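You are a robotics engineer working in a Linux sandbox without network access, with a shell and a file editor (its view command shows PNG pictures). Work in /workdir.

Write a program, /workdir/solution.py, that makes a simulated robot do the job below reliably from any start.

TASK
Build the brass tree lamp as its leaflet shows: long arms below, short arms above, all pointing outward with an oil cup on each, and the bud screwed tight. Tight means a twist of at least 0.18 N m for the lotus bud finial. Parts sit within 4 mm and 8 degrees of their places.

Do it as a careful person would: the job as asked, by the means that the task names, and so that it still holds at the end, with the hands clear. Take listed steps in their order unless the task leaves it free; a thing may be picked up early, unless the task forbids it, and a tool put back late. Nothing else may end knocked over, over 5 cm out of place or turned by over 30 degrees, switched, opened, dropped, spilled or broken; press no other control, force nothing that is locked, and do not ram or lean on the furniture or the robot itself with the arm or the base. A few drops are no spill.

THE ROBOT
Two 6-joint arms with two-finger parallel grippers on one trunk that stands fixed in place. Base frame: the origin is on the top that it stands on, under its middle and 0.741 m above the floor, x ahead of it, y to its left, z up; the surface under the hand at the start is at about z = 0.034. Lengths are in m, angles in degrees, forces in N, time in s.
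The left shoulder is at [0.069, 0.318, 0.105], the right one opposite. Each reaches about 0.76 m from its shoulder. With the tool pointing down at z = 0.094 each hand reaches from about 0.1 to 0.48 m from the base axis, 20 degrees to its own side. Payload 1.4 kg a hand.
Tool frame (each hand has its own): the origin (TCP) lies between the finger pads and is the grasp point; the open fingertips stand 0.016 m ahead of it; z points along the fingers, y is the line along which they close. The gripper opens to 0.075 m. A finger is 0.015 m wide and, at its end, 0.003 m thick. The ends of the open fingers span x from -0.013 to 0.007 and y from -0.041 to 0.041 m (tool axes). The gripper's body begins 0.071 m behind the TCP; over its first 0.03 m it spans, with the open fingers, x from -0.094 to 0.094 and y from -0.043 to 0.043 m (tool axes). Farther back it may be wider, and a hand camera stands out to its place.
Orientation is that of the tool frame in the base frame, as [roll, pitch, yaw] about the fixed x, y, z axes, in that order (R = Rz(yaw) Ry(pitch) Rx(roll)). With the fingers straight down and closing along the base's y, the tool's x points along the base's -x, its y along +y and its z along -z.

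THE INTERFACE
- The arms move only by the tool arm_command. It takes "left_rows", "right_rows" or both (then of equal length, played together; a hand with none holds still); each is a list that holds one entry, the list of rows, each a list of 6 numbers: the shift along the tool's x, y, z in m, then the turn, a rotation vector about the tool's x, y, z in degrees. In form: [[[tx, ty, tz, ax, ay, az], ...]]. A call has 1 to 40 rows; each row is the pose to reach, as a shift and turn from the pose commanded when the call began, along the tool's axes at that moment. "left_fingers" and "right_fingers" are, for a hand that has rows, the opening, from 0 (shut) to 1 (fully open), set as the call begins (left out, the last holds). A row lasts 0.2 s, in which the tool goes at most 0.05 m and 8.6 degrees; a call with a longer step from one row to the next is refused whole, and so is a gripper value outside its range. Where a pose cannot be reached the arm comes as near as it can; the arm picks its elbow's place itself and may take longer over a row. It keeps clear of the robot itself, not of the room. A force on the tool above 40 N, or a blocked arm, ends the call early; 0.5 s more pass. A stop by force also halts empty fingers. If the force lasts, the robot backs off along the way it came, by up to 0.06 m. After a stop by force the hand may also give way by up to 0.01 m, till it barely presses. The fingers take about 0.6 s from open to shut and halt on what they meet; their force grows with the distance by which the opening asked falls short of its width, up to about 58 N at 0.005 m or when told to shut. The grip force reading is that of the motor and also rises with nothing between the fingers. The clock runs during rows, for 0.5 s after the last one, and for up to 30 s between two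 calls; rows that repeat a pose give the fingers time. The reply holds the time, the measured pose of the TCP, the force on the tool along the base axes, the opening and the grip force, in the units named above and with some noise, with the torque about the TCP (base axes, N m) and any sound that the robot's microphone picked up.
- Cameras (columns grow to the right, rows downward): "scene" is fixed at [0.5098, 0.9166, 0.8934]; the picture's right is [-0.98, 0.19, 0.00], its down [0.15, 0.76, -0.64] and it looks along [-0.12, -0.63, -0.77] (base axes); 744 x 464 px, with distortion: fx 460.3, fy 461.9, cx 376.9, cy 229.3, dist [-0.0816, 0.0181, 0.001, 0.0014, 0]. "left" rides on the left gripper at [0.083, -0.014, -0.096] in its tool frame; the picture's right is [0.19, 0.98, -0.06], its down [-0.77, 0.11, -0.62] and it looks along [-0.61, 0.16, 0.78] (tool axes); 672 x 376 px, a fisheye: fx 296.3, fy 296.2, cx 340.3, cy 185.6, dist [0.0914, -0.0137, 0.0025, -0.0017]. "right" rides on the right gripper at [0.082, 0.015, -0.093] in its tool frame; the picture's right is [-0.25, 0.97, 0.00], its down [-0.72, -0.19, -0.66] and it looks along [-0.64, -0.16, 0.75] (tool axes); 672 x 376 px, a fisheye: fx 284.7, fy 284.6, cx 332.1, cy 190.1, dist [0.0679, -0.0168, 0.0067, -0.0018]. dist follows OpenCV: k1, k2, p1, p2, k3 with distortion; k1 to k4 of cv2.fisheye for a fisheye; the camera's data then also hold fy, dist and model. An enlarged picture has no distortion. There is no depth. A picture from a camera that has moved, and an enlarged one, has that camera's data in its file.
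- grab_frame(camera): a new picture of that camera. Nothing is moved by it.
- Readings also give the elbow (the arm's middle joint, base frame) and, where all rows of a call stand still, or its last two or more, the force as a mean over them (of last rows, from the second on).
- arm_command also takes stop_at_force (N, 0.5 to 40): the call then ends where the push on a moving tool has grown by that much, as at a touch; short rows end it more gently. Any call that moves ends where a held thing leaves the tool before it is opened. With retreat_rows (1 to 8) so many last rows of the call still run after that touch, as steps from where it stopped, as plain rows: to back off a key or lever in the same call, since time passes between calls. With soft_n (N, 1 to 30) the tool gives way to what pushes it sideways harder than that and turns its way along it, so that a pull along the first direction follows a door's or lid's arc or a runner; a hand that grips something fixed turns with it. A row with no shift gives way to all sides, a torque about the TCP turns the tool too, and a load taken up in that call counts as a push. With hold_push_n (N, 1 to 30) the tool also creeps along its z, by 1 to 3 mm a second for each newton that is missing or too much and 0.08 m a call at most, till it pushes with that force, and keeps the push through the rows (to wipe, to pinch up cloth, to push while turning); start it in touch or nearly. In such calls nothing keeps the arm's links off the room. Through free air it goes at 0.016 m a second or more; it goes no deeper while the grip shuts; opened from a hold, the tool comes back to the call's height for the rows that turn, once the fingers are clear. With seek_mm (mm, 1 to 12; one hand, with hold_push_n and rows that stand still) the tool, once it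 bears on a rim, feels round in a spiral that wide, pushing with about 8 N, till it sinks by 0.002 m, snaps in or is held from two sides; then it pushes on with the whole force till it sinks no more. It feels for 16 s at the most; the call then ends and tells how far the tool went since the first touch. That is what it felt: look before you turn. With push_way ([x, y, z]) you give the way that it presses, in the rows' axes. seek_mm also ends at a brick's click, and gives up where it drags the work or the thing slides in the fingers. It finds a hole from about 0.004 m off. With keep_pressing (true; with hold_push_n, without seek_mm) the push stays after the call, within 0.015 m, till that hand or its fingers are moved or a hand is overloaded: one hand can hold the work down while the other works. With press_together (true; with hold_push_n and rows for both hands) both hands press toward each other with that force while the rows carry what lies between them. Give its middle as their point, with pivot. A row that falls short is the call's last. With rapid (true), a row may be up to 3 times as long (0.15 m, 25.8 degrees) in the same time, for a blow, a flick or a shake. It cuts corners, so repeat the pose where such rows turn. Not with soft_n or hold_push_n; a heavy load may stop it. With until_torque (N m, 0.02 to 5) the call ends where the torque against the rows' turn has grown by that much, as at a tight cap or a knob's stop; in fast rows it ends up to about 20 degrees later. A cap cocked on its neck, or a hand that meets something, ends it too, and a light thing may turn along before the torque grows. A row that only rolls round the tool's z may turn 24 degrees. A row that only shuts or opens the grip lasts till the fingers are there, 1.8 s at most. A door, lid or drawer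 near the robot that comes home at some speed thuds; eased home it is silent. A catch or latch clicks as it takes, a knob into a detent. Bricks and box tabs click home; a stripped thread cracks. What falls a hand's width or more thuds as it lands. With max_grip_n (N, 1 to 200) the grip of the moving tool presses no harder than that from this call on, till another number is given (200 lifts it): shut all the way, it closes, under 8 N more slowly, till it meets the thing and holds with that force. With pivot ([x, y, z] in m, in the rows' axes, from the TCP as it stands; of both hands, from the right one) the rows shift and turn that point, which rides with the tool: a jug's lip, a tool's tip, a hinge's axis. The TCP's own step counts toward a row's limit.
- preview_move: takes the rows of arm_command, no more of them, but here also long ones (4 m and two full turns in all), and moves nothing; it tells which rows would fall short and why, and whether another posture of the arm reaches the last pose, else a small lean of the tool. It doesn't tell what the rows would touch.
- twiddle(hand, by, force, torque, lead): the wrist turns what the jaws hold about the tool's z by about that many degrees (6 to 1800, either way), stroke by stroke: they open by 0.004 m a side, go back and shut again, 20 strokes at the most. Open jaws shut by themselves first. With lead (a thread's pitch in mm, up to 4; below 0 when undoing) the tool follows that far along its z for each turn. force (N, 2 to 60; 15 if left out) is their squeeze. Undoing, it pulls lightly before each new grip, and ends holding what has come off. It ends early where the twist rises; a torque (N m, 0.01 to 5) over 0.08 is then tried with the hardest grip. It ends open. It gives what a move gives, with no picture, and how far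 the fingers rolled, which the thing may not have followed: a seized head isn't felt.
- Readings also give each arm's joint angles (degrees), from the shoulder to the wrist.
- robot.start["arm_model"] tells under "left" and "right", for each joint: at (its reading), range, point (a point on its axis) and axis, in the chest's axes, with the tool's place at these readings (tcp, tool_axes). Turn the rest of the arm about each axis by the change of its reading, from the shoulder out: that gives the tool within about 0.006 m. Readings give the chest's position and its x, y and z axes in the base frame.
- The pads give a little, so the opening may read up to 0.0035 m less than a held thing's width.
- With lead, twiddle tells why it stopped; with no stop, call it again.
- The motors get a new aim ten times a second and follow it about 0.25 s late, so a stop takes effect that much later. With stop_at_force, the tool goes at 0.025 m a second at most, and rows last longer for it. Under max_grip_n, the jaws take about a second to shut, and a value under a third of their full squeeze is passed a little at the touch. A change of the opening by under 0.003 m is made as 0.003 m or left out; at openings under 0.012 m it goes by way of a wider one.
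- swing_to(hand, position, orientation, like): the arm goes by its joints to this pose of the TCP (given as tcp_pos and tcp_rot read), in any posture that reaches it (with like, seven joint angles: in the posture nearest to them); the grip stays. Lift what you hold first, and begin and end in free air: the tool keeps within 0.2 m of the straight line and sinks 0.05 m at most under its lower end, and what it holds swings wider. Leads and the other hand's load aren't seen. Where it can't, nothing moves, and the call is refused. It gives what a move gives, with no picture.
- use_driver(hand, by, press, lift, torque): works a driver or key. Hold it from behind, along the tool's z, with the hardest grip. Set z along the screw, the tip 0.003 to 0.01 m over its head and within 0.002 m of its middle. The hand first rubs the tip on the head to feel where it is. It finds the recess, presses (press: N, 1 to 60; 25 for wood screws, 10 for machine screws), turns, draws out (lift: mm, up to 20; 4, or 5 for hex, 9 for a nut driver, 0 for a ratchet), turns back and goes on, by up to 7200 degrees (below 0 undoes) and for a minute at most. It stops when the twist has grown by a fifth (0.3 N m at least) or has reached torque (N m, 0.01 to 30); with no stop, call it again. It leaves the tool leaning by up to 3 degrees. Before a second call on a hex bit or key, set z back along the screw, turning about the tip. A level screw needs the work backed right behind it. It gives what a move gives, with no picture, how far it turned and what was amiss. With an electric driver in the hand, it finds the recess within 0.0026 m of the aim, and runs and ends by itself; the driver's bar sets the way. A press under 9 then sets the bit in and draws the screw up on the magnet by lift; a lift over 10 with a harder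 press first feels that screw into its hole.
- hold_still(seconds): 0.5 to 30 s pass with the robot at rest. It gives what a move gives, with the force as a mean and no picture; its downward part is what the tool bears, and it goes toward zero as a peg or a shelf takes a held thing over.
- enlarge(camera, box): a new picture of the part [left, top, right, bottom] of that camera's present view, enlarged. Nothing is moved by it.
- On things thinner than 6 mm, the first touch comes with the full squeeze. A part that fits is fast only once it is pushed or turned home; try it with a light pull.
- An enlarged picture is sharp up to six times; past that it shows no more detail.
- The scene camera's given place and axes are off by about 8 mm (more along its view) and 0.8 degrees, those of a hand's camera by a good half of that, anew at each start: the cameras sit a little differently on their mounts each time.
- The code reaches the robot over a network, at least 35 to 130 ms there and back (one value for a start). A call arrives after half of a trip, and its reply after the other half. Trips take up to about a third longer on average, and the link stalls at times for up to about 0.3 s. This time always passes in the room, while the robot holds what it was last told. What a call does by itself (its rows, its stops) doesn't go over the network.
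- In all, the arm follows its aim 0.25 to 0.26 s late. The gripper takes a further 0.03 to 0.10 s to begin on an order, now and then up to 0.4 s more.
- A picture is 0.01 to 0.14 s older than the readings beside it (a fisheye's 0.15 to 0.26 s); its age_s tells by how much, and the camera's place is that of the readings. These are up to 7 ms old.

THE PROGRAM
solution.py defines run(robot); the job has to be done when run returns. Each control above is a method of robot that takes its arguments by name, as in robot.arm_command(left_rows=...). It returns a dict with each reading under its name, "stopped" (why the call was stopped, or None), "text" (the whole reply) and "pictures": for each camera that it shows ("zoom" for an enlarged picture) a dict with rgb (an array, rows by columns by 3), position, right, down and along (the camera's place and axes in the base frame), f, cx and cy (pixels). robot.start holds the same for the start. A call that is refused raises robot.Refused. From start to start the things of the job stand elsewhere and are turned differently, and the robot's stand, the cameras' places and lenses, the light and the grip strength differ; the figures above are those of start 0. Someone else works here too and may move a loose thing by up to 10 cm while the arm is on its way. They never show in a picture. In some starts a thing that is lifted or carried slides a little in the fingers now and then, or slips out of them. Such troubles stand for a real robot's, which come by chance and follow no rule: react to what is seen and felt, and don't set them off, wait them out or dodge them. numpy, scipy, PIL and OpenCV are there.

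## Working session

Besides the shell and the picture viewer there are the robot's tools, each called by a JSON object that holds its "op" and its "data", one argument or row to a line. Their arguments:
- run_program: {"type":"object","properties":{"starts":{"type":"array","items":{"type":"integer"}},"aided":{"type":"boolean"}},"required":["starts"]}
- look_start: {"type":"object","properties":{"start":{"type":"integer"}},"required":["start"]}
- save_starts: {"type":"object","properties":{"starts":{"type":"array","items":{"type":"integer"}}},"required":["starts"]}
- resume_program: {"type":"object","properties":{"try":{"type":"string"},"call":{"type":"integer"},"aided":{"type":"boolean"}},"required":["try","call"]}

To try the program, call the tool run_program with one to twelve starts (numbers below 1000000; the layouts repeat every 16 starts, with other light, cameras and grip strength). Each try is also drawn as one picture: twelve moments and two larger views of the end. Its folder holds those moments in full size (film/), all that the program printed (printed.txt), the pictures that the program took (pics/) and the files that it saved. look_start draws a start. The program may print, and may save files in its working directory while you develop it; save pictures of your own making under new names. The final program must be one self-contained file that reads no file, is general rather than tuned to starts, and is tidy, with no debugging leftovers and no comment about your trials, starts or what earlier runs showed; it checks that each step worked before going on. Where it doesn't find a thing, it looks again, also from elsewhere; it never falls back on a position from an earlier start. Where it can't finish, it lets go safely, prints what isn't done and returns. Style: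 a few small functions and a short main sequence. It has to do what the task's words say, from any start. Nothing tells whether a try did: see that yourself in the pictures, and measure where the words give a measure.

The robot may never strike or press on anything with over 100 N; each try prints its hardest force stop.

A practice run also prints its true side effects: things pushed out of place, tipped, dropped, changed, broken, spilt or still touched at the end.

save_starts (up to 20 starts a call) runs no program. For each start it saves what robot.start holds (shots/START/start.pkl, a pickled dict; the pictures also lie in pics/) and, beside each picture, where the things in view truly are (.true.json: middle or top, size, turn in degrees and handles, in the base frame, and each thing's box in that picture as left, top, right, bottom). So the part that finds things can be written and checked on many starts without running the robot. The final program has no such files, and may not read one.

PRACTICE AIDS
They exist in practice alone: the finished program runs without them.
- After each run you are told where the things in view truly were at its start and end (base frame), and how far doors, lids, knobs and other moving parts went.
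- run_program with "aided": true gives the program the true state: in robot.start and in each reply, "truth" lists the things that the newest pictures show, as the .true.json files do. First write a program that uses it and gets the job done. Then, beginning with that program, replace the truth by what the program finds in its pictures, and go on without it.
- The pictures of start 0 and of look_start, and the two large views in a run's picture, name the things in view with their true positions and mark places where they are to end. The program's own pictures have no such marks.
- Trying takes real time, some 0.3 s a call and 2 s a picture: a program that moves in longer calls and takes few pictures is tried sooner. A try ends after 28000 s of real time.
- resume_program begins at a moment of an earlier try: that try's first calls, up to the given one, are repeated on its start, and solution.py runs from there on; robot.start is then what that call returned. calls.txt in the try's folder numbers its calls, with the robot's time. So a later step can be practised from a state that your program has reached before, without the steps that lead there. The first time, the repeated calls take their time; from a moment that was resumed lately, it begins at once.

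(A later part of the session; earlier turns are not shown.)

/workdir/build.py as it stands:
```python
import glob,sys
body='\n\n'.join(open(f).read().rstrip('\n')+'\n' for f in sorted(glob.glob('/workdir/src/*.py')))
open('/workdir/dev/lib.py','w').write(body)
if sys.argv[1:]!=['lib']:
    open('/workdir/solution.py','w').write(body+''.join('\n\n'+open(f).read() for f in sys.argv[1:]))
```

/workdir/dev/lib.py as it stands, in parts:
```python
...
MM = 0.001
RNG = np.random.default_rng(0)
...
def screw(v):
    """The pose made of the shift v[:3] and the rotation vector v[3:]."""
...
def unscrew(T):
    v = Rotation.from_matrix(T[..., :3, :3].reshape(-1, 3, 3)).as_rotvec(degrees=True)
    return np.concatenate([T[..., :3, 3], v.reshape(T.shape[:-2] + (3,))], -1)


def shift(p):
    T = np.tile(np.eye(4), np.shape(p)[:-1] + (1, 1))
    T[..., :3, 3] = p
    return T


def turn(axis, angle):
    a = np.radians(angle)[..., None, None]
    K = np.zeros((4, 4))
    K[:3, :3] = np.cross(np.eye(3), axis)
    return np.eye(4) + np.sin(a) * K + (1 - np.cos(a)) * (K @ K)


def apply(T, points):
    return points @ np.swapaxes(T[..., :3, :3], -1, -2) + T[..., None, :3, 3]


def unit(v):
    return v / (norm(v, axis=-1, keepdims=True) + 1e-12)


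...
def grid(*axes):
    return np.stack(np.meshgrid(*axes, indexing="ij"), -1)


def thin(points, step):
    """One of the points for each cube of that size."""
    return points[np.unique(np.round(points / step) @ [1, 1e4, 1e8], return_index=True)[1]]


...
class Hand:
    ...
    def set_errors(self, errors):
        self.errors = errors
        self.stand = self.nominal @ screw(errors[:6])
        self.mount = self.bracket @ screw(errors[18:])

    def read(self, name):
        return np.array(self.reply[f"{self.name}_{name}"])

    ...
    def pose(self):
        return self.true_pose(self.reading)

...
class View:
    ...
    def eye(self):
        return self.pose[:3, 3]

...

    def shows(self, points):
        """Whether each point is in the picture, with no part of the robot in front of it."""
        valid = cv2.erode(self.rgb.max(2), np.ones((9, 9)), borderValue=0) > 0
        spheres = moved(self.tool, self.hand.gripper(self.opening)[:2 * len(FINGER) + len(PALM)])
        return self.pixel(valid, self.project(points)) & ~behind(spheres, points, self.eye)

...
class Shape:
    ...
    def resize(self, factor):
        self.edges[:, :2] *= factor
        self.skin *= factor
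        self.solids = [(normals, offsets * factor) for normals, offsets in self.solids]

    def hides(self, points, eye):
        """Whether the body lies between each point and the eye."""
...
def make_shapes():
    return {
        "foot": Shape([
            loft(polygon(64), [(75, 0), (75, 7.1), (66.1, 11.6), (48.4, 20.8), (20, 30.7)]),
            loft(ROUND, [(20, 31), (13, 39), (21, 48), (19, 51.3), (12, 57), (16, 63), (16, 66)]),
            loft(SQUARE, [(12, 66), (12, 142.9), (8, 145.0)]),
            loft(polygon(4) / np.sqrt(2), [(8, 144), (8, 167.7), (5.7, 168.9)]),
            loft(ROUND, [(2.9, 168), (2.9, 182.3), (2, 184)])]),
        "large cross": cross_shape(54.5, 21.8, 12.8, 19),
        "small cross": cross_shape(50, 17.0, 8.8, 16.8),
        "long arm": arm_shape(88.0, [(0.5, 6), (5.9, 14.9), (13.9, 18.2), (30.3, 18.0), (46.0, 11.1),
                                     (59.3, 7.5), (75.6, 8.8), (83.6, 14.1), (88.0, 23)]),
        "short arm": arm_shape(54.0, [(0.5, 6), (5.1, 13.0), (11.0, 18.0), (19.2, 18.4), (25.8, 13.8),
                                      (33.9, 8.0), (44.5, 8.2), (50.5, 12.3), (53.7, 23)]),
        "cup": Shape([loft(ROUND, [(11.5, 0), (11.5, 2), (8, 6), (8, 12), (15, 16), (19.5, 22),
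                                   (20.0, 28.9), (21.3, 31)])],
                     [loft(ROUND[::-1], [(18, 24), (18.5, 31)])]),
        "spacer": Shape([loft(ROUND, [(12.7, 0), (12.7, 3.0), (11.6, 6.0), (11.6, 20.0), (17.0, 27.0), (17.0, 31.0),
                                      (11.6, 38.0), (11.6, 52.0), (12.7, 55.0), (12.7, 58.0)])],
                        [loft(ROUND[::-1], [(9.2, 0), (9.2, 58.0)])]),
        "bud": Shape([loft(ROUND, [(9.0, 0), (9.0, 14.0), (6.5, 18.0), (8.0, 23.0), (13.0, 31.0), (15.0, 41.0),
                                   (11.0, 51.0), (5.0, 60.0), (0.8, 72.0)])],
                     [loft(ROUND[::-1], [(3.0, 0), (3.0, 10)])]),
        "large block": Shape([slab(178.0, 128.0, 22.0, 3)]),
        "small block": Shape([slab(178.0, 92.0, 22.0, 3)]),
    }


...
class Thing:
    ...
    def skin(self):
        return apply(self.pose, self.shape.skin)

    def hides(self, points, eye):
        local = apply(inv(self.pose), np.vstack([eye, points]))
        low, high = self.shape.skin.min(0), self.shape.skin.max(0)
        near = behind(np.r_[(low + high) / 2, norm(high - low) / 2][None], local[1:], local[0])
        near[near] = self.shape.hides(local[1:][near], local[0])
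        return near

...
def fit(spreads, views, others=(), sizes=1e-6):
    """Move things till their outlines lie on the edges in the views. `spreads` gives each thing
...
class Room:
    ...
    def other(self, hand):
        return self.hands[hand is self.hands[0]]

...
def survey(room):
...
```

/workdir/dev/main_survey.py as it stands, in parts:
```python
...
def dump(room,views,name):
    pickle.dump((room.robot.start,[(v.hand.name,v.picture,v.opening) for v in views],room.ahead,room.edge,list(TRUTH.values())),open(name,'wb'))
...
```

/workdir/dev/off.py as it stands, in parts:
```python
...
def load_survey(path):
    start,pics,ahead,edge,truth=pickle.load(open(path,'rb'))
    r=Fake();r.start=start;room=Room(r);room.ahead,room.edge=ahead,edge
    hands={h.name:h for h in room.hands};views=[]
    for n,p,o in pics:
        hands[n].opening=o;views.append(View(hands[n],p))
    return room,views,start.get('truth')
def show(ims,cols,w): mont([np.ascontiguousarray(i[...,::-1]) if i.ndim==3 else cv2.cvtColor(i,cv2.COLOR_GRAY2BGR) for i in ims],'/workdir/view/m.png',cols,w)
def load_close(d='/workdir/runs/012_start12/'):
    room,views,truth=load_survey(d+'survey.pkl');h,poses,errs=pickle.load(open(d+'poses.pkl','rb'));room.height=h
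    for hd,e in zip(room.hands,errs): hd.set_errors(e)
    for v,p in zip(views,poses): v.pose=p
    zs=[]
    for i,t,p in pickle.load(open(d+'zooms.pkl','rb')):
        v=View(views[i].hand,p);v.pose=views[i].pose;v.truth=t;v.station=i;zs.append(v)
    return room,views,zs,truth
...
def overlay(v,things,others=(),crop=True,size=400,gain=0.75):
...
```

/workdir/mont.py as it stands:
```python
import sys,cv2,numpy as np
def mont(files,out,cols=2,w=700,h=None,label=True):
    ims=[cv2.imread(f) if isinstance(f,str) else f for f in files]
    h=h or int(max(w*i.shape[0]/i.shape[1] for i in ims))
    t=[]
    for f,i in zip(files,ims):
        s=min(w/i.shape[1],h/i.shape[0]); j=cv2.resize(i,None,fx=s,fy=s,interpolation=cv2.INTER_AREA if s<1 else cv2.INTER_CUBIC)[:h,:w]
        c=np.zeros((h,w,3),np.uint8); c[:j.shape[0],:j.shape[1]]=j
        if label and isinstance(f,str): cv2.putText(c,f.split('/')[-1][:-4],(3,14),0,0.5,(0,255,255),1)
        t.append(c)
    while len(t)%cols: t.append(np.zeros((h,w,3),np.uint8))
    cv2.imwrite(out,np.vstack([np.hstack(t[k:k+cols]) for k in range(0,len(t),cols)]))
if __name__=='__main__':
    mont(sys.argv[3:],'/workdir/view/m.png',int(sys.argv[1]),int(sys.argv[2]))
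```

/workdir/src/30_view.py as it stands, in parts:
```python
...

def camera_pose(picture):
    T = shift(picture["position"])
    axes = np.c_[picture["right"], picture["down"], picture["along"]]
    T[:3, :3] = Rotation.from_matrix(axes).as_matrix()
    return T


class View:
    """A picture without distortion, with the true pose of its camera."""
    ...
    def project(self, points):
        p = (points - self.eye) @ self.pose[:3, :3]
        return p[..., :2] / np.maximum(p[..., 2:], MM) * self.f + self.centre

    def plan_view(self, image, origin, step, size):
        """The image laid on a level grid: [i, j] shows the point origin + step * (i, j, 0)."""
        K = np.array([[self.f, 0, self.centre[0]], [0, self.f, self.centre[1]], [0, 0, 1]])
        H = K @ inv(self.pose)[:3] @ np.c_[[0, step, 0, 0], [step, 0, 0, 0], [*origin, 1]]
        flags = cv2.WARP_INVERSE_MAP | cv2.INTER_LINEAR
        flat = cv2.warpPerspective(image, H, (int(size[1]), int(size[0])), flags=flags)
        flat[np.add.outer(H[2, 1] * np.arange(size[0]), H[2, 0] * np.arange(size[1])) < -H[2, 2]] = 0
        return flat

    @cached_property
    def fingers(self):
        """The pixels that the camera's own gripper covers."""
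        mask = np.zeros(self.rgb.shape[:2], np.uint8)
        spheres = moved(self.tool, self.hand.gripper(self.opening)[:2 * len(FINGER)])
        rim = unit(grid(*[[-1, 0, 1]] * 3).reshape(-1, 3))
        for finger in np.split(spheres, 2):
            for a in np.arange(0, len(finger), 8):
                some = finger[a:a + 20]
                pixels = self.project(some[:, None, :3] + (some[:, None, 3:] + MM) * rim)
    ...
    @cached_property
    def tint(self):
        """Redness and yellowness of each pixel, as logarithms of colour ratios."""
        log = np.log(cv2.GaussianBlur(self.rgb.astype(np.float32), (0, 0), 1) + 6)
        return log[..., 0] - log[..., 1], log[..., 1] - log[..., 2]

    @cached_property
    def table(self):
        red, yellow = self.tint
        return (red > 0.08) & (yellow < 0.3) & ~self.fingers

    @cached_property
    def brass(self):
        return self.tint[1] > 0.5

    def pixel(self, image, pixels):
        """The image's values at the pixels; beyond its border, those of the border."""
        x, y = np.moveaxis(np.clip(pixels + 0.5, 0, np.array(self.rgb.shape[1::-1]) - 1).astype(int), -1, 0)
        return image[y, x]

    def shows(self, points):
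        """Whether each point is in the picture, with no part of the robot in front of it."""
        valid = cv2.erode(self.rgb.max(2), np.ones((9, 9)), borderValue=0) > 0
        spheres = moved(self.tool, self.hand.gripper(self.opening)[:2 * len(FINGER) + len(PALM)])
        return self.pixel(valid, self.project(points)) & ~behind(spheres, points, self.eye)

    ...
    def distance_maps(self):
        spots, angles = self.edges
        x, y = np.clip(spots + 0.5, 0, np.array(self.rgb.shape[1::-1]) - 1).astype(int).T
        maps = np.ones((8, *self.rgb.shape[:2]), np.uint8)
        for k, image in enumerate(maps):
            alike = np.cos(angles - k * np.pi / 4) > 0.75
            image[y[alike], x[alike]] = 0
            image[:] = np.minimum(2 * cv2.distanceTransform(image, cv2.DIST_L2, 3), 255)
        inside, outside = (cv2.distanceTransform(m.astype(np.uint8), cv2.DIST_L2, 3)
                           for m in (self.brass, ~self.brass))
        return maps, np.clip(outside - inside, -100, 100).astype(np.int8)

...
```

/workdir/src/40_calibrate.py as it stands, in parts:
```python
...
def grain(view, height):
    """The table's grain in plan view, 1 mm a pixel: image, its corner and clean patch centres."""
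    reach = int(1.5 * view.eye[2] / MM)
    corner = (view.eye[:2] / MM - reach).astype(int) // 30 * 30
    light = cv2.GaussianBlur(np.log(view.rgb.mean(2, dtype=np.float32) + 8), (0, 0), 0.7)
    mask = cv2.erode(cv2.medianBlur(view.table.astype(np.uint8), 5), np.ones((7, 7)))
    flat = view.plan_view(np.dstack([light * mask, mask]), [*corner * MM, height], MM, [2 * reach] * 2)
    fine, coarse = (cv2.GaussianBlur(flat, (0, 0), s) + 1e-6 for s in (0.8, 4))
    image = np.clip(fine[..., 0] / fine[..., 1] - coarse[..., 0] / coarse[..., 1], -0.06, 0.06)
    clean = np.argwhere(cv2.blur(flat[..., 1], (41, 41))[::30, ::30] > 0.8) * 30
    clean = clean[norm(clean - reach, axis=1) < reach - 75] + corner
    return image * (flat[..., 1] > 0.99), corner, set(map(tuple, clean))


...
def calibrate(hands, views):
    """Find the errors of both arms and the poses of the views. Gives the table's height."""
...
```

View /workdir/view/m.png

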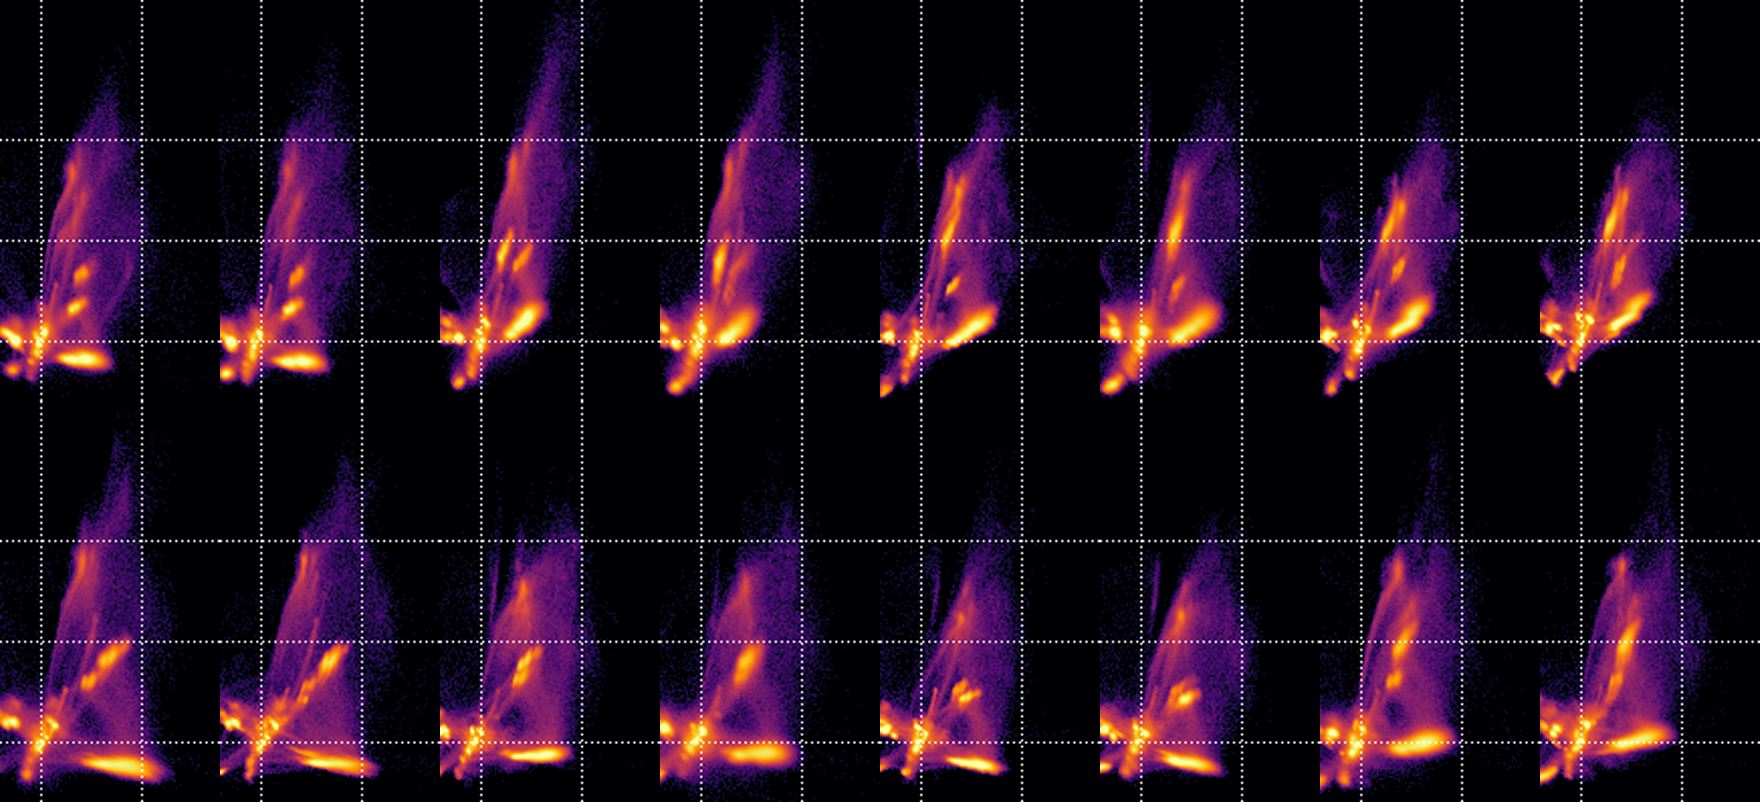

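```bash
cd /workdir && python3 - <<'E'
p='src/30_view.py';s=open(p).read()
a=s.index("    @cached_property\n    def tint");b=s.index("    def pixel(")
s=s[:a]+'''    def tint(self):
        """Redness + i * yellowness of each pixel, as logarithms of colour ratios."""
        log = np.log(cv2.GaussianBlur(self.rgb.astype(np.float32), (0, 0), 1) + 6)
        return log @ np.array([1, 1j - 1, -1j], np.complex64)

    @cached_property
    def colours(self):
        """Each pixel's class: OTHER, TABLE, WARM (wood, or brass in shade or glare) or BRASS."""
        tint = self.tint() - self.hand.grey
        turned = tint / self.hand.table_hue
        warm = (turned.imag > 0.13) & (tint.real > -0.02)
        table = (np.abs(turned.imag) < 0.1) & (turned.real > 0.07)
        return np.select([warm & (tint.imag > 0.52), warm, table], [BRASS, WARM, TABLE]).astype(np.uint8)

'''+s[b:]
s=s.replace("for m in (self.brass, ~self.brass))","for m in (self.colours >= WARM, self.colours < WARM))")
s=s.replace("def camera_pose","OTHER, TABLE, WARM, BRASS = range(4)\n\n\ndef camera_pose")
s+='''

def learn_colours(hand, views):
    """How this camera shows grey, from its fingers, and the table, the commonest reddish hue."""
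    inner = cv2.erode((views[0].fingers & views[0].rgb.any(2)).astype(np.uint8), np.ones((35, 35))) > 0
    greys, tints = zip(*[(tint[inner], tint[::9, ::9]) for tint in map(View.tint, views)])
    hand.grey = np.median(np.real(greys)) + 1j * np.median(np.imag(greys))
    tints = np.array(tints) - hand.grey
    counts, hues = np.histogram(np.angle(tints[(np.abs(tints) > 0.12) & (tints.imag < 0.25)]), 40, (-0.9, 0.75))
    hand.table_hue = np.exp(1j * hues[ndimage.gaussian_filter1d(counts, 1.5).argmax()] + 0.02j)
'''
open(p,'w').write(s)
p='src/40_calibrate.py';s=open(p).read()
s=s.replace("cv2.medianBlur(view.table.astype(np.uint8), 5)","cv2.medianBlur(np.uint8((view.colours == TABLE) & ~view.fingers), 5)")
open(p,'w').write(s)
p='dev/off.py';s=open(p).read()
s=s.replace("    return room,views,start.get","    for h in room.hands: learn_colours(h,[v for v in views if v.hand is h][:13])\n    return room,views,start.get")
s+='''
def calibrated(path):
    import os
    room,views,truth=load_survey(path);c=path.replace('survey.pkl','poses.pkl')
    if not os.path.exists(c):
        h=calibrate(room.hands,views);pickle.dump((h,[v.pose for v in views],[hd.errors for hd in room.hands]),open(c,'wb'))
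    room.height,poses,errs=pickle.load(open(c,'rb'))
    for hd,e in zip(room.hands,errs): hd.set_errors(e)
    for v,p in zip(views,poses): v.pose=p
    return room,views,truth
def mosaic(room,views,step=.002):
    acc=0;W=0;n=(int(1.05/step),int(1.5/step));G=grid(np.arange(n[0])*step-.1,np.arange(n[1])*step-.7,[0])[:,:,0]
    for v in views:
        im=v.plan_view(np.dstack([v.rgb,(~v.fingers&(v.rgb.max(2)>0))]).astype(np.float32),[-.1,-.7,room.height+.01],step,n)
        w=(im[...,3]>.99)*(unit(v.eye-G)[...,2])**20;acc=acc+im[...,:3]*w[...,None];W=W+w
    im=(acc/(W[...,None]+1e-12)).astype(np.uint8)
    im[np.abs(G@room.ahead-room.edge)<step/2]=(0,255,255)
    for t in room.things:
        u=((t.skin[::25,:2]-[-.1,-.7])/step+.5).astype(int).clip(0,np.array(n)-1)
        if 'block' in t.kind or t.kind=='foot': cv2.polylines(im,[cv2.convexHull(u[:,::-1].astype(np.int32))],True,(0,255,0))
        else: im[u[:,0],u[:,1]]={'cup':(0,0,255),'long arm':(0,255,0),'short arm':(0,255,255),'large cross':(255,0,0),'small cross':(255,0,255)}.get(t.kind,(255,255,255))
    return im
'''
open(p,'w').write(s)
E
cat > src/58_find.py <<'E'
# ---------------------------------------------------------------- finding things on the table

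# How each kind may rest: its tilts about its x and then the level y, and its height over the table.
RESTS = {"foot": [(0, 0, 0)],
         "large cross": [(0, 0, 0), (90, 45, 0)], "small cross": [(0, 0, 0), (90, 45, 0)],
         "long arm": [(88, -4, 0), (-88, -4, 0), (0, 0, MM)],
         "short arm": [(88, -6, 0), (-88, -6, 0), (0, 0, MM)],
         "cup": [(0, 0, 0), (72, 0, 0), (180, 0, 0)],
         "spacer": [(0, 0, 0), (81, 0, 0)], "bud": [(82, 0, 0), (0, 0, 0), (112, 0, 0)],
         "large block": [(0, 0, 0), (90, 0, 0)], "small block": [(0, 0, 0), (90, 0, 0)]}
VOXEL = np.array([2, 2, 4]) * MM


class Volume:
    """A grid over the table that holds how brassy each place looks, averaged over the views."""

    def __init__(self, room, views, low, high):
        self.corner = np.r_[low[:2], room.height + VOXEL[2] / 2]
        size = (*np.ceil((high - low)[:2] / VOXEL[:2]).astype(int), 24)
        sums = np.zeros((*size, 2), np.float32)
        for view in views:
            rays = (grid(*map(np.arange, view.rgb.shape[:2]))[..., ::-1] - view.centre) / view.f
            steep = -(rays @ view.pose[2, :2] + view.pose[2, 2]) / np.sqrt(1 + (rays**2).sum(2))
            weight = ((steep - 0.25).clip(0)**2 * (view.rgb.any(2) & ~view.fingers)
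                      * np.where(view.colours == OTHER, 0.3, 1))
            image = np.float32(np.dstack([weight * np.array([0, 0, 0.55, 1])[view.colours], weight]))
            for k in range(size[2]):
                sums[:, :, k] += view.plan_view(image, self.corner + k * VOXEL * Z, VOXEL[0], size)
        self.value = sums[..., 0] / (sums[..., 1] + 0.02)

    def at(self, points):
        index = np.clip(np.rint((points - self.corner) / VOXEL), 0, np.array(self.value.shape) - 1)
        return self.value[tuple(np.moveaxis(index.astype(int), -1, 0))]

    def matches(self, shape, rest, spots):
        """Poses of a shape, resting so with a middle point on each spot and turned as fits best
        there, and by how much the inside of each is brassier than its surroundings."""
        inside = apply(rest, shape.skin)
        around = RNG.choice(inside, 4000) + np.c_[unit(RNG.normal(size=(4000, 2))), np.zeros(4000)] * 7 * MM
        around = around[cKDTree(inside).query(around)[0] > 4.5 * MM]
        around = around[~shape.hides(apply(inv(rest), around), inv(rest)[:3, 2])][:90]
        middle = inside[norm(inside - inside.mean(0), axis=1).argmin()]
        spots = spots[self.at(spots + middle * Z) > 0.3]
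        turns = turn(Z, np.arange(0, 360, 8)) @ shift(-middle * [1, 1, 0])
        pattern = apply(turns, np.vstack([RNG.choice(inside, len(around)), around]))
        scores = np.array([self.at(spots[:, None] + p) @ np.repeat([1, -1], len(around)) for p in pattern])
        return shift(spots) @ turns[scores.argmax(0)] @ rest, scores.max(0) / len(around)


def level(thing, slide, spin, lift, tilt):
    """The moves by which a thing may be off: along and about the level and the upright axes."""
    centre = shift(thing.shape.skin.mean(0))
    centre[:3, :3] = thing.pose[:3, :3].T
    moves = np.diag([slide, slide, lift, tilt, tilt, spin])
    return unscrew(centre @ screw(moves / 100) @ inv(centre)) * 100


def best_views(thing, views, count):
    """The views that show the thing best, from different sides."""
    points = thing.skin[::len(thing.skin) // 30]
    rays = np.array([view.eye for view in views]) - points.mean(0)
    worth = [np.mean(v.shows(points) & (v.pixel(v.colours, v.project(points)) != OTHER)) for v in views]
    worth, chosen = np.power(worth, 4) / norm(rays, axis=1)**2, []
    while len(chosen) < count and worth.max() > 0.2:
        chosen.append(views[worth.argmax()])
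        worth *= norm(unit(rays) - unit(rays[worth.argmax()]), axis=1).clip(0, 0.6) / 0.6
    return chosen


def overlaps(thing, others):
    points = thing.skin[::len(thing.skin) // 80]
    near = [other.skin[::4] for other in others if norm((other.pose - thing.pose)[:3, 3]) < 0.25]
    return bool(near) and np.mean(cdist(points, np.vstack(near)).min(1) < 4 * MM) > 0.2


def find(room, views, volume, kinds):
    """Those of the kinds that the views show, apart from the things that the room has already."""
    spots = volume.corner + np.argwhere(volume.value.max(2, keepdims=True) > 0.3) * VOXEL
    spots = (spots * [1, 1, 0] + room.height * Z)[spots @ room.ahead < room.edge]
    for known in room.things:
        if "block" not in known.kind:
            spots = spots[cKDTree(known.skin[:, :2]).query(spots[:, :2])[0] > 2 * MM]
    guesses, found = [], []
    for kind, (tilt, lean, height) in [(kind, rest) for kind in set(kinds) for rest in RESTS[kind]]:
        shape, rest = room.shapes[kind], turn(Y, lean) @ turn(X, tilt)
        rest[2, 3] = height - apply(rest, shape.skin)[:, 2].min()
        poses, scores = volume.matches(shape, rest, thin(spots, np.ptp(shape.skin) / 35))
        centres = apply(poses, shape.skin.mean(0)[None])[:, 0]
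        for _ in range(kinds.count(kind) + 2):
            if len(scores) and scores.max() > 0.1:
                guesses.append((scores.max(), Thing(kind, shape, poses[scores.argmax()])))
                scores[norm(centres - centres[scores.argmax()], axis=1) < 0.025] = 0
    for score, thing in guesses:
        better = sum(s > score for s, other in guesses if other.kind == thing.kind)
        if better < kinds.count(thing.kind) + 3 and not overlaps(thing, room.things):
            if chosen := best_views(thing, views, 4):
                fit({thing: level(thing, 3 * MM, 5, MM, 2)}, chosen, room.things)
    for _, thing in sorted(guesses, key=lambda guess: -guess[1].quality):
        wanted = kinds.count(thing.kind) > [other.kind for other in found].count(thing.kind)
        if wanted and thing.quality > 0.3 and not overlaps(thing, found):
            found.append(thing)
    find.guesses = guesses
    return found
E
python3 build.py lib; cd dev; cat > t_find.py <<'E'
from off import *
ims=[]
for f in sys.argv[1:]:
    room,views,truth=calibrated(glob.glob(f'../runs/01[13]_start{f}/survey.pkl')[0]);room.shapes=make_shapes()
    s=truth[0]['size'][2]/.184
    for sh in room.shapes.values(): sh.resize(s)
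    t=time.time();vol=Volume(room,views,np.array([-.1,-.75]),np.array([.95,.8]));print('vol',time.time()-t)
    room.edge+=.02
    for kinds in (['foot'],['large block','small block'],['large cross','small cross','spacer','bud']+4*['long arm','short arm','cup','cup']):
        t=time.time();fd=find(room,views,vol,kinds);room.things+=fd;print(len(fd),len(kinds),time.time()-t)
        for k in set(kinds): print('  ',k,' '.join(f'{"*" if th in fd else ""}{sc:.2f}/{th.quality:.2f}' for sc,th in sorted(find.guesses,key=lambda g:-g[0]) if th.kind==k and th.quality))
    ims.append(mosaic(room,views,.0015))
ims.append((vol.value[:,:,2]*255).astype(np.uint8))
show(ims,2,950)
E
python3 t_find.py 6
```

```text
vol 8.904496908187866
1 1 5.917815446853638
   foot *0.41/0.61 0.21/0.07 0.21/0.10
1 2 20.07512593269348
   small block 0.24/0.06 0.23/0.50 0.22/0.05 0.16/0.09
   large block *0.28/0.60 0.27/0.39 0.26/0.34 0.17/0.10
20 20 204.7470805644989
   long arm *0.66/0.48 *0.64/0.44 *0.54/0.47 *0.47/0.61 0.40/0.30 0.40/0.15 0.38/0.22
   small cross *0.68/0.77 0.62/0.36 0.60/0.22 0.51/0.21
   large cross 0.69/0.33 *0.68/0.74 0.55/0.20 0.54/0.15
   cup *0.75/0.84 *0.72/0.86 *0.68/0.92 *0.68/0.83 *0.67/0.83 *0.65/0.79 *0.62/0.86 *0.58/0.72 0.56/0.15 0.54/0.26 0.49/0.17
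   spacer 0.63/0.19 0.51/0.19 0.50/0.18 *0.48/0.72
   short arm *0.79/0.48 *0.74/0.56 *0.73/0.56 *0.70/0.57 0.46/0.24 0.45/0.18 0.44/0.39
   bud *0.75/0.39 0.61/0.29 0.44/0.18 0.43/0.27
```

View /workdir/view/m.png

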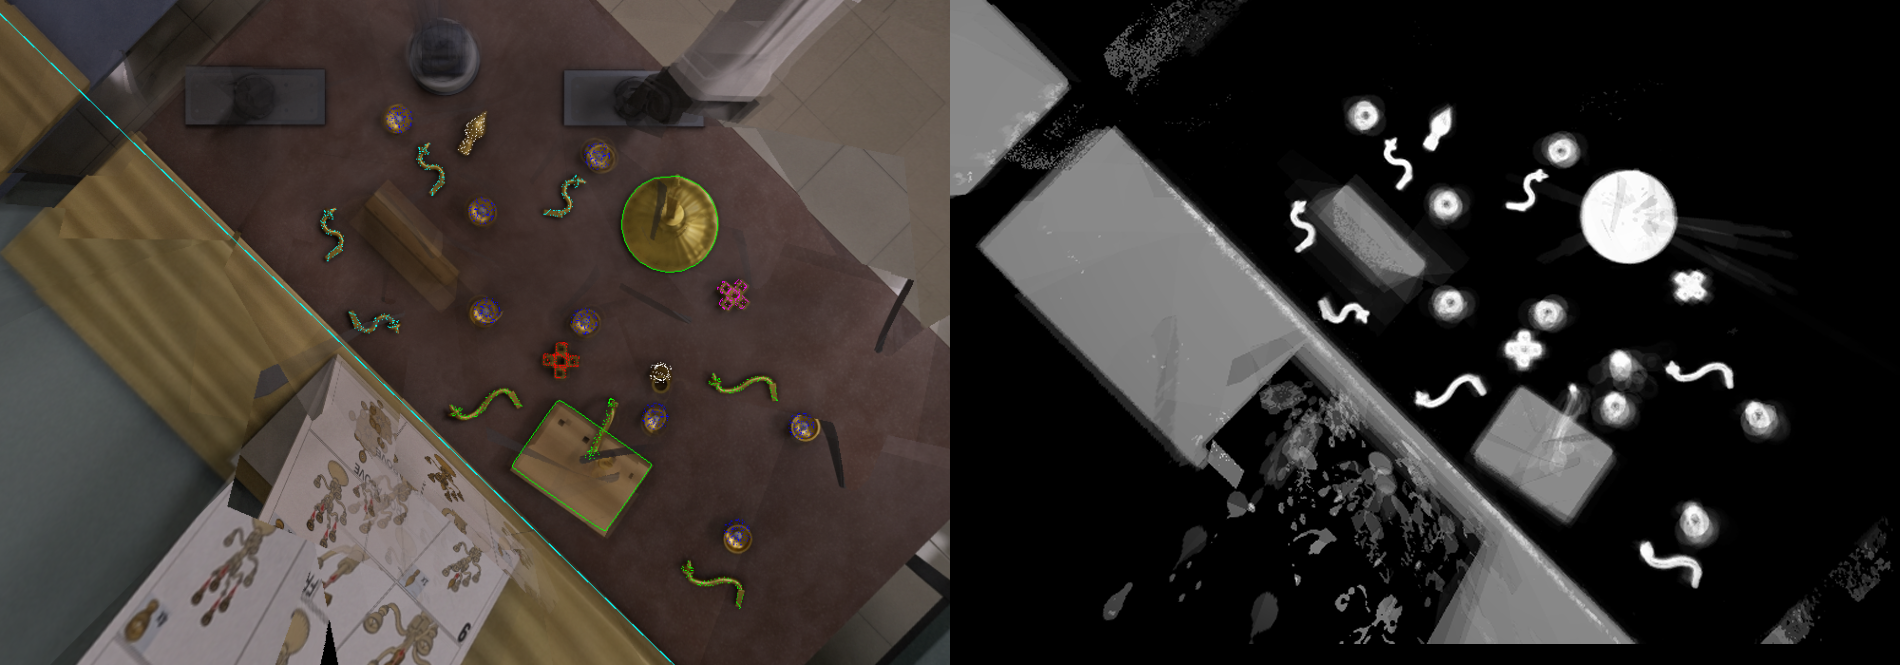

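```bash
cd /workdir && python3 - <<'E'
p='src/30_view.py';s=open(p).read()
s=s.replace('''    def shows(self, points):''','''    @cached_property
    def filled(self):
        return cv2.erode(np.uint8(self.rgb.any(2)), np.ones((9, 9)), borderValue=0) > 0

    def shows(self, points):''').replace("        valid = cv2.erode(self.rgb.max(2), np.ones((9, 9)), borderValue=0) > 0\n","").replace("self.pixel(valid,","self.pixel(self.filled,").replace("views[0].rgb.any(2))","views[0].filled)")
open(p,'w').write(s)
p='src/58_find.py';s=open(p).read()
a=s.index("class Volume");b=s.index("def level(")
s=s[:a]+'''class Volume:
    """A grid over the table that holds how brassy each place looks, averaged over the views."""

    def __init__(self, room, views, low, high):
        self.corner = np.r_[low[:2], room.height + VOXEL[2] / 2]
        size = np.ceil((high - low)[:2] / VOXEL[:2]).astype(int)
        sums = np.zeros((24, *size, 2), np.float32)
        for view in views:
            rays = (grid(*map(np.arange, view.rgb.shape[:2]))[..., ::-1] - view.centre) / view.f
            steep = -(rays @ view.pose[2, :2] + view.pose[2, 2]) / np.sqrt(1 + (rays**2).sum(2))
            weight = ((steep - 0.25).clip(0)**2 * (view.filled & ~view.fingers)
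                      * np.where(view.colours == OTHER, 0.3, 1))
            image = np.float32(np.dstack([weight * np.array([0, 0, 0.55, 1])[view.colours], weight]))
            for k, layer in enumerate(sums):
                layer += view.plan_view(image, self.corner + k * VOXEL * Z, VOXEL[0], size)
        self.value = np.moveaxis(sums[..., 0] / (sums[..., 1] + 0.02), 0, 2).copy()

    def steps(self, offsets):
        """How far apart in the flattened grid places are that differ by the offsets."""
        return np.rint(offsets / VOXEL).astype(int) @ self.value.strides // self.value.itemsize

    def at(self, points):
        return self.value.take(self.steps(points - self.corner), mode="clip")

    def matches(self, shape, rest, spots):
        """Poses of a shape, resting so with a middle point on each spot and turned as fits best
        there, and by how much the inside of each is brassier than its surroundings."""
        inside = apply(rest, shape.skin)
        inside = inside[inside[:, 2] < 0.09]
        around = RNG.choice(inside, 1500) + np.c_[unit(RNG.normal(size=(1500, 2))), np.zeros(1500)] * 7 * MM
        around = around[cKDTree(inside).query(around)[0] > 4.5 * MM]
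        around = around[~shape.hides(apply(inv(rest), around), inv(rest)[:3, 2])][:70]
        middle = inside[norm(inside - inside.mean(0), axis=1).argmin()]
        spots = spots[self.at(spots + middle * Z) > 0.35]
        turns = turn(Z, np.arange(0, 360, 9)) @ shift(-middle * [1, 1, 0])
        pattern = apply(turns, np.vstack([RNG.choice(inside, len(around)), around])) - VOXEL * Z / 2
        origins = self.steps(spots + VOXEL * Z / 2 - self.corner)
        signs = np.repeat(np.float32([1, -1]), len(around)) / len(around)
        scores = np.array([signs @ self.value.take(p[:, None] + origins, mode="clip") for p in self.steps(pattern)])
        return shift(spots) @ turns[scores.argmax(0)] @ rest, scores.max(0)


'''+s[b:]
open(p,'w').write(s)
E
python3 build.py lib; cd dev; python3 -m cProfile -o /tmp/prof t_find.py 12 | head -20; python3 -c "
import pstats;pstats.Stats('/tmp/prof').sort_stats('cumtime').print_stats('lib.py',16)" | grep lib.py | sed 's#/workdir/dev/##'
python3 - <<'E'
from off import *
room,views,zs,truth=load_close();h=room.height
ims=[]
for p in ([.42,.13,h],[.45,-.365,h]):
    o=[]
    for v in views:
        u=v.project(np.array([p]))[0]
        if 200<u[0]<1200 and 120<u[1]<450: o.append((norm(v.eye-p)+v.eye[2],int(u[0]),int(u[1]),v))
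    for _,x,y,v in sorted(o)[:2]: ims.append(v.rgb[max(y-170,0):y+150,max(x-250,0):x+250])
show(ims,4,480)
E
```

```text
vol 5.151120901107788
1 1 1.5504376888275146
   foot *0.52/0.76 0.29/0.05 0.27/0.07
2 2 3.6502716541290283
   small block 0.36/0.27 *0.32/0.82 0.32/0.39 0.18/0.08
   large block 0.34/0.14 0.32/0.38 *0.30/0.60 0.22/0.11
20 20 20.980674743652344
   long arm *0.81/0.53 *0.78/0.44 *0.75/0.59 *0.69/0.51 0.47/0.18 0.42/0.22
   short arm *0.79/0.52 *0.75/0.54 *0.70/0.56 *0.69/0.51 0.47/0.37 0.46/0.23
   large cross *0.69/0.76 0.59/0.33 0.55/0.18 0.54/0.15
   small cross 0.69/0.37 *0.67/0.78 0.62/0.17 0.50/0.17
   spacer 0.52/0.14 *0.48/0.71 0.41/0.15 0.41/0.29
   bud *0.64/0.40 0.55/0.29 0.45/0.17 0.44/0.21
   cup *0.77/0.92 *0.77/0.88 *0.76/0.90 *0.74/0.91 *0.70/0.85 *0.70/0.90 *0.66/0.79 *0.61/0.86 0.57/0.27 0.54/0.17 0.53/0.22
   List reduced from 2853 to 2350 due to restriction <'lib.py'>
        3    0.238    0.079   26.181    8.727 lib.py:877(find)
       50    0.094    0.002   16.035    0.321 lib.py:762(fit)
        1    0.009    0.009   12.945   12.945 lib.py:525(calibrate)
       50    0.297    0.006   12.182    0.244 lib.py:725(search)
       23    2.137    0.093    9.217    0.401 lib.py:833(matches)
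     1400    0.100    0.000    8.607    0.006 lib.py:697(outline)
        3    0.141    0.047    8.397    2.799 lib.py:469(tie_points)
     4900    0.105    0.000    7.381    0.002 lib.py:690(hides)
       78    0.400    0.005    5.854    0.075 lib.py:441(grain)
      728    0.993    0.001    5.450    0.007 lib.py:331(plan_view)
        1    0.701    0.701    5.150    5.150 lib.py:812(__init__)
       72    0.010    0.000    4.304    0.060 lib.py:504(arm_equations)
     1800    0.023    0.000    4.260    0.002 lib.py:511(miss)
     1826    0.006    0.000    3.883    0.002 lib.py:208(true_pose)
  File "<stdin>", line 9, in <module>
TypeError: '<' not supported between instances of 'View' and 'View'
```

View /workdir/view/m.png

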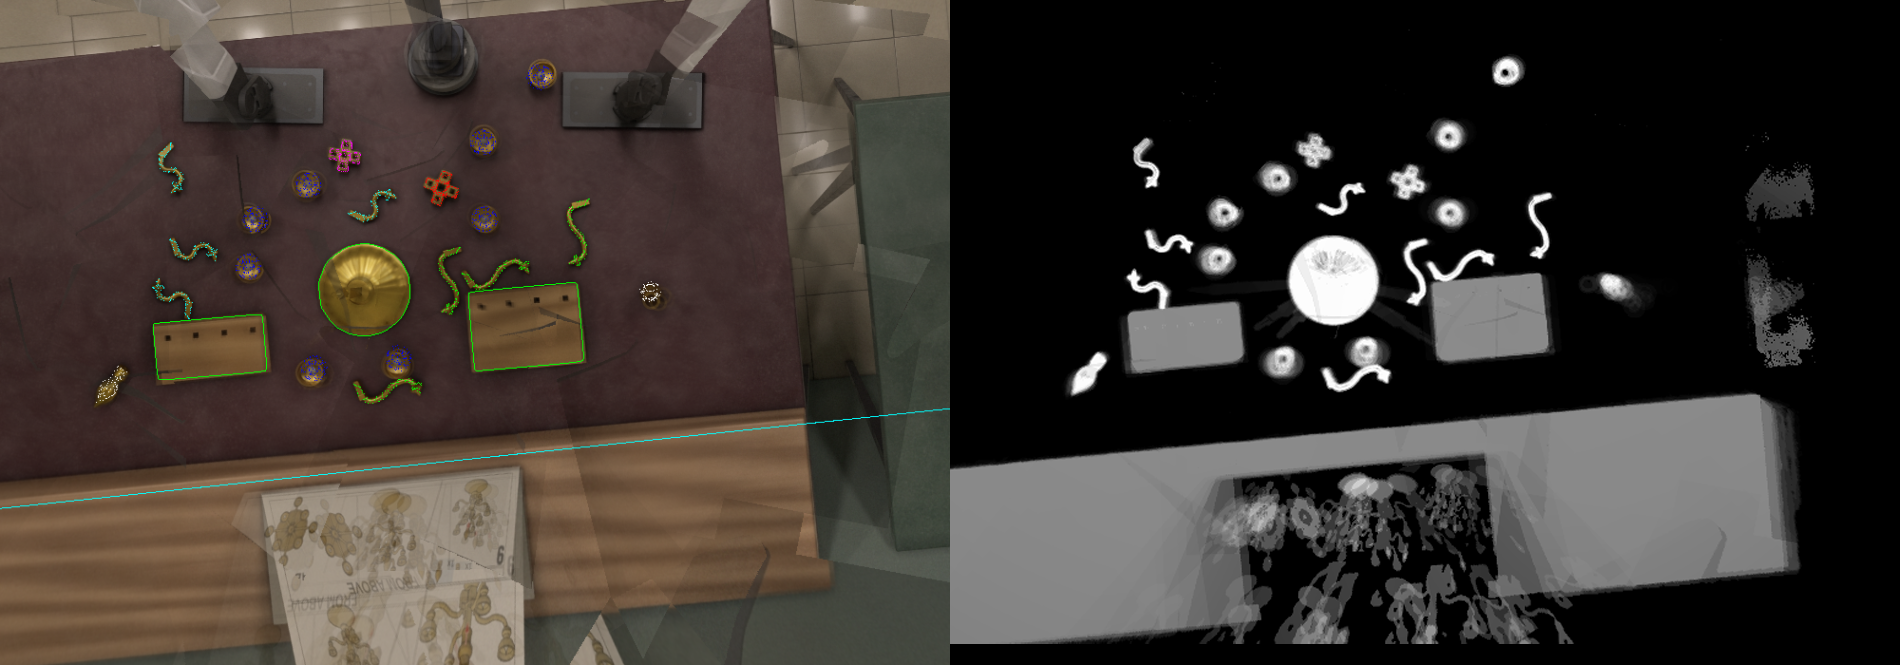

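```bash
cd /workdir/dev; cat > t_all.py <<'E'
from off import *
for f in sys.argv[1:]:
    p=glob.glob(f'../runs/01[13]_start{f}/survey.pkl')[0]
    room,views,truth=calibrated(p);room.shapes=make_shapes()
    s=truth[0]['size'][2]/.184
    for sh in room.shapes.values(): sh.resize(s)
    vol=Volume(room,views,np.array([-.1,-.75]),np.array([.95,.8]))
    for kinds in (['foot'],['large block','small block'],['large cross','small cross','spacer','bud']+4*['long arm','short arm','cup','cup']):
        room.things+=find(room,views,vol,kinds)
    print(f,round(s,3),len(room.things),' '.join(f'{t.kind[:2]}{t.quality:.2f}' for t in room.things if t.quality<.55))
    pickle.dump((s,[(t.kind,t.pose) for t in room.things]),open(p.replace('survey','things'),'wb'))
E
(python3 t_all.py 6 12 16 17 & python3 t_all.py 19 20 21 23; wait)
cat >> off.py <<'E'
def furnished(f):
    p=sorted(glob.glob(f'/workdir/runs/0*_start{f}/things.pkl'))[0];room,views,truth=calibrated(p.replace('things','survey'))
    s,ts=pickle.load(open(p,'rb'));room.shapes=make_shapes();room.scale=s
    for sh in room.shapes.values(): sh.resize(s)
    room.things=[Thing(k,room.shapes[k],T) for k,T in ts]
    return room,views
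E
python3 - <<'E'
from off import *
ims=[]
for f in (6,20):
    room,views=furnished(f)
    for k in ('long arm','short arm','bud','large block','spacer'):
        t=[t for t in room.things if t.kind==k][0];vs=best_views(t,views,4);fit({t:level(t,MM,2,MM,2)},vs,room.things)
        ims+=[overlay(v,[t],room.things,size=380) for v in vs[:1]]
show(ims,5,380)
E
```

```text
6 1.011 21 lo0.48 sh0.47 lo0.47 lo0.44 bu0.40
12 0.967 22 sh0.55 lo0.54 sh0.53 lo0.51 sh0.50 lo0.43 bu0.38
16 0.935 22 sh0.53 lo0.49 sh0.49 sh0.47 lo0.42 bu0.41 lo0.40 lo0.37
17 1.043 21 sh0.53 lo0.53 lo0.50 sh0.50 sh0.50 sh0.49 bu0.46
19 0.946 21 lo0.53 lo0.53 sh0.49 sh0.49 lo0.46 bu0.40
20 1.076 20 la0.54 sh0.53 sh0.51 lo0.49 lo0.49 bu0.36
21 0.929 22 la0.53 lo0.51 sh0.47 sh0.47 sh0.44 lo0.44 bu0.43 sh0.41 lo0.33
23 0.962 23 sh0.53 lo0.52 sh0.50 lo0.49 sh0.46 lo0.45 sh0.44 bu0.43
```

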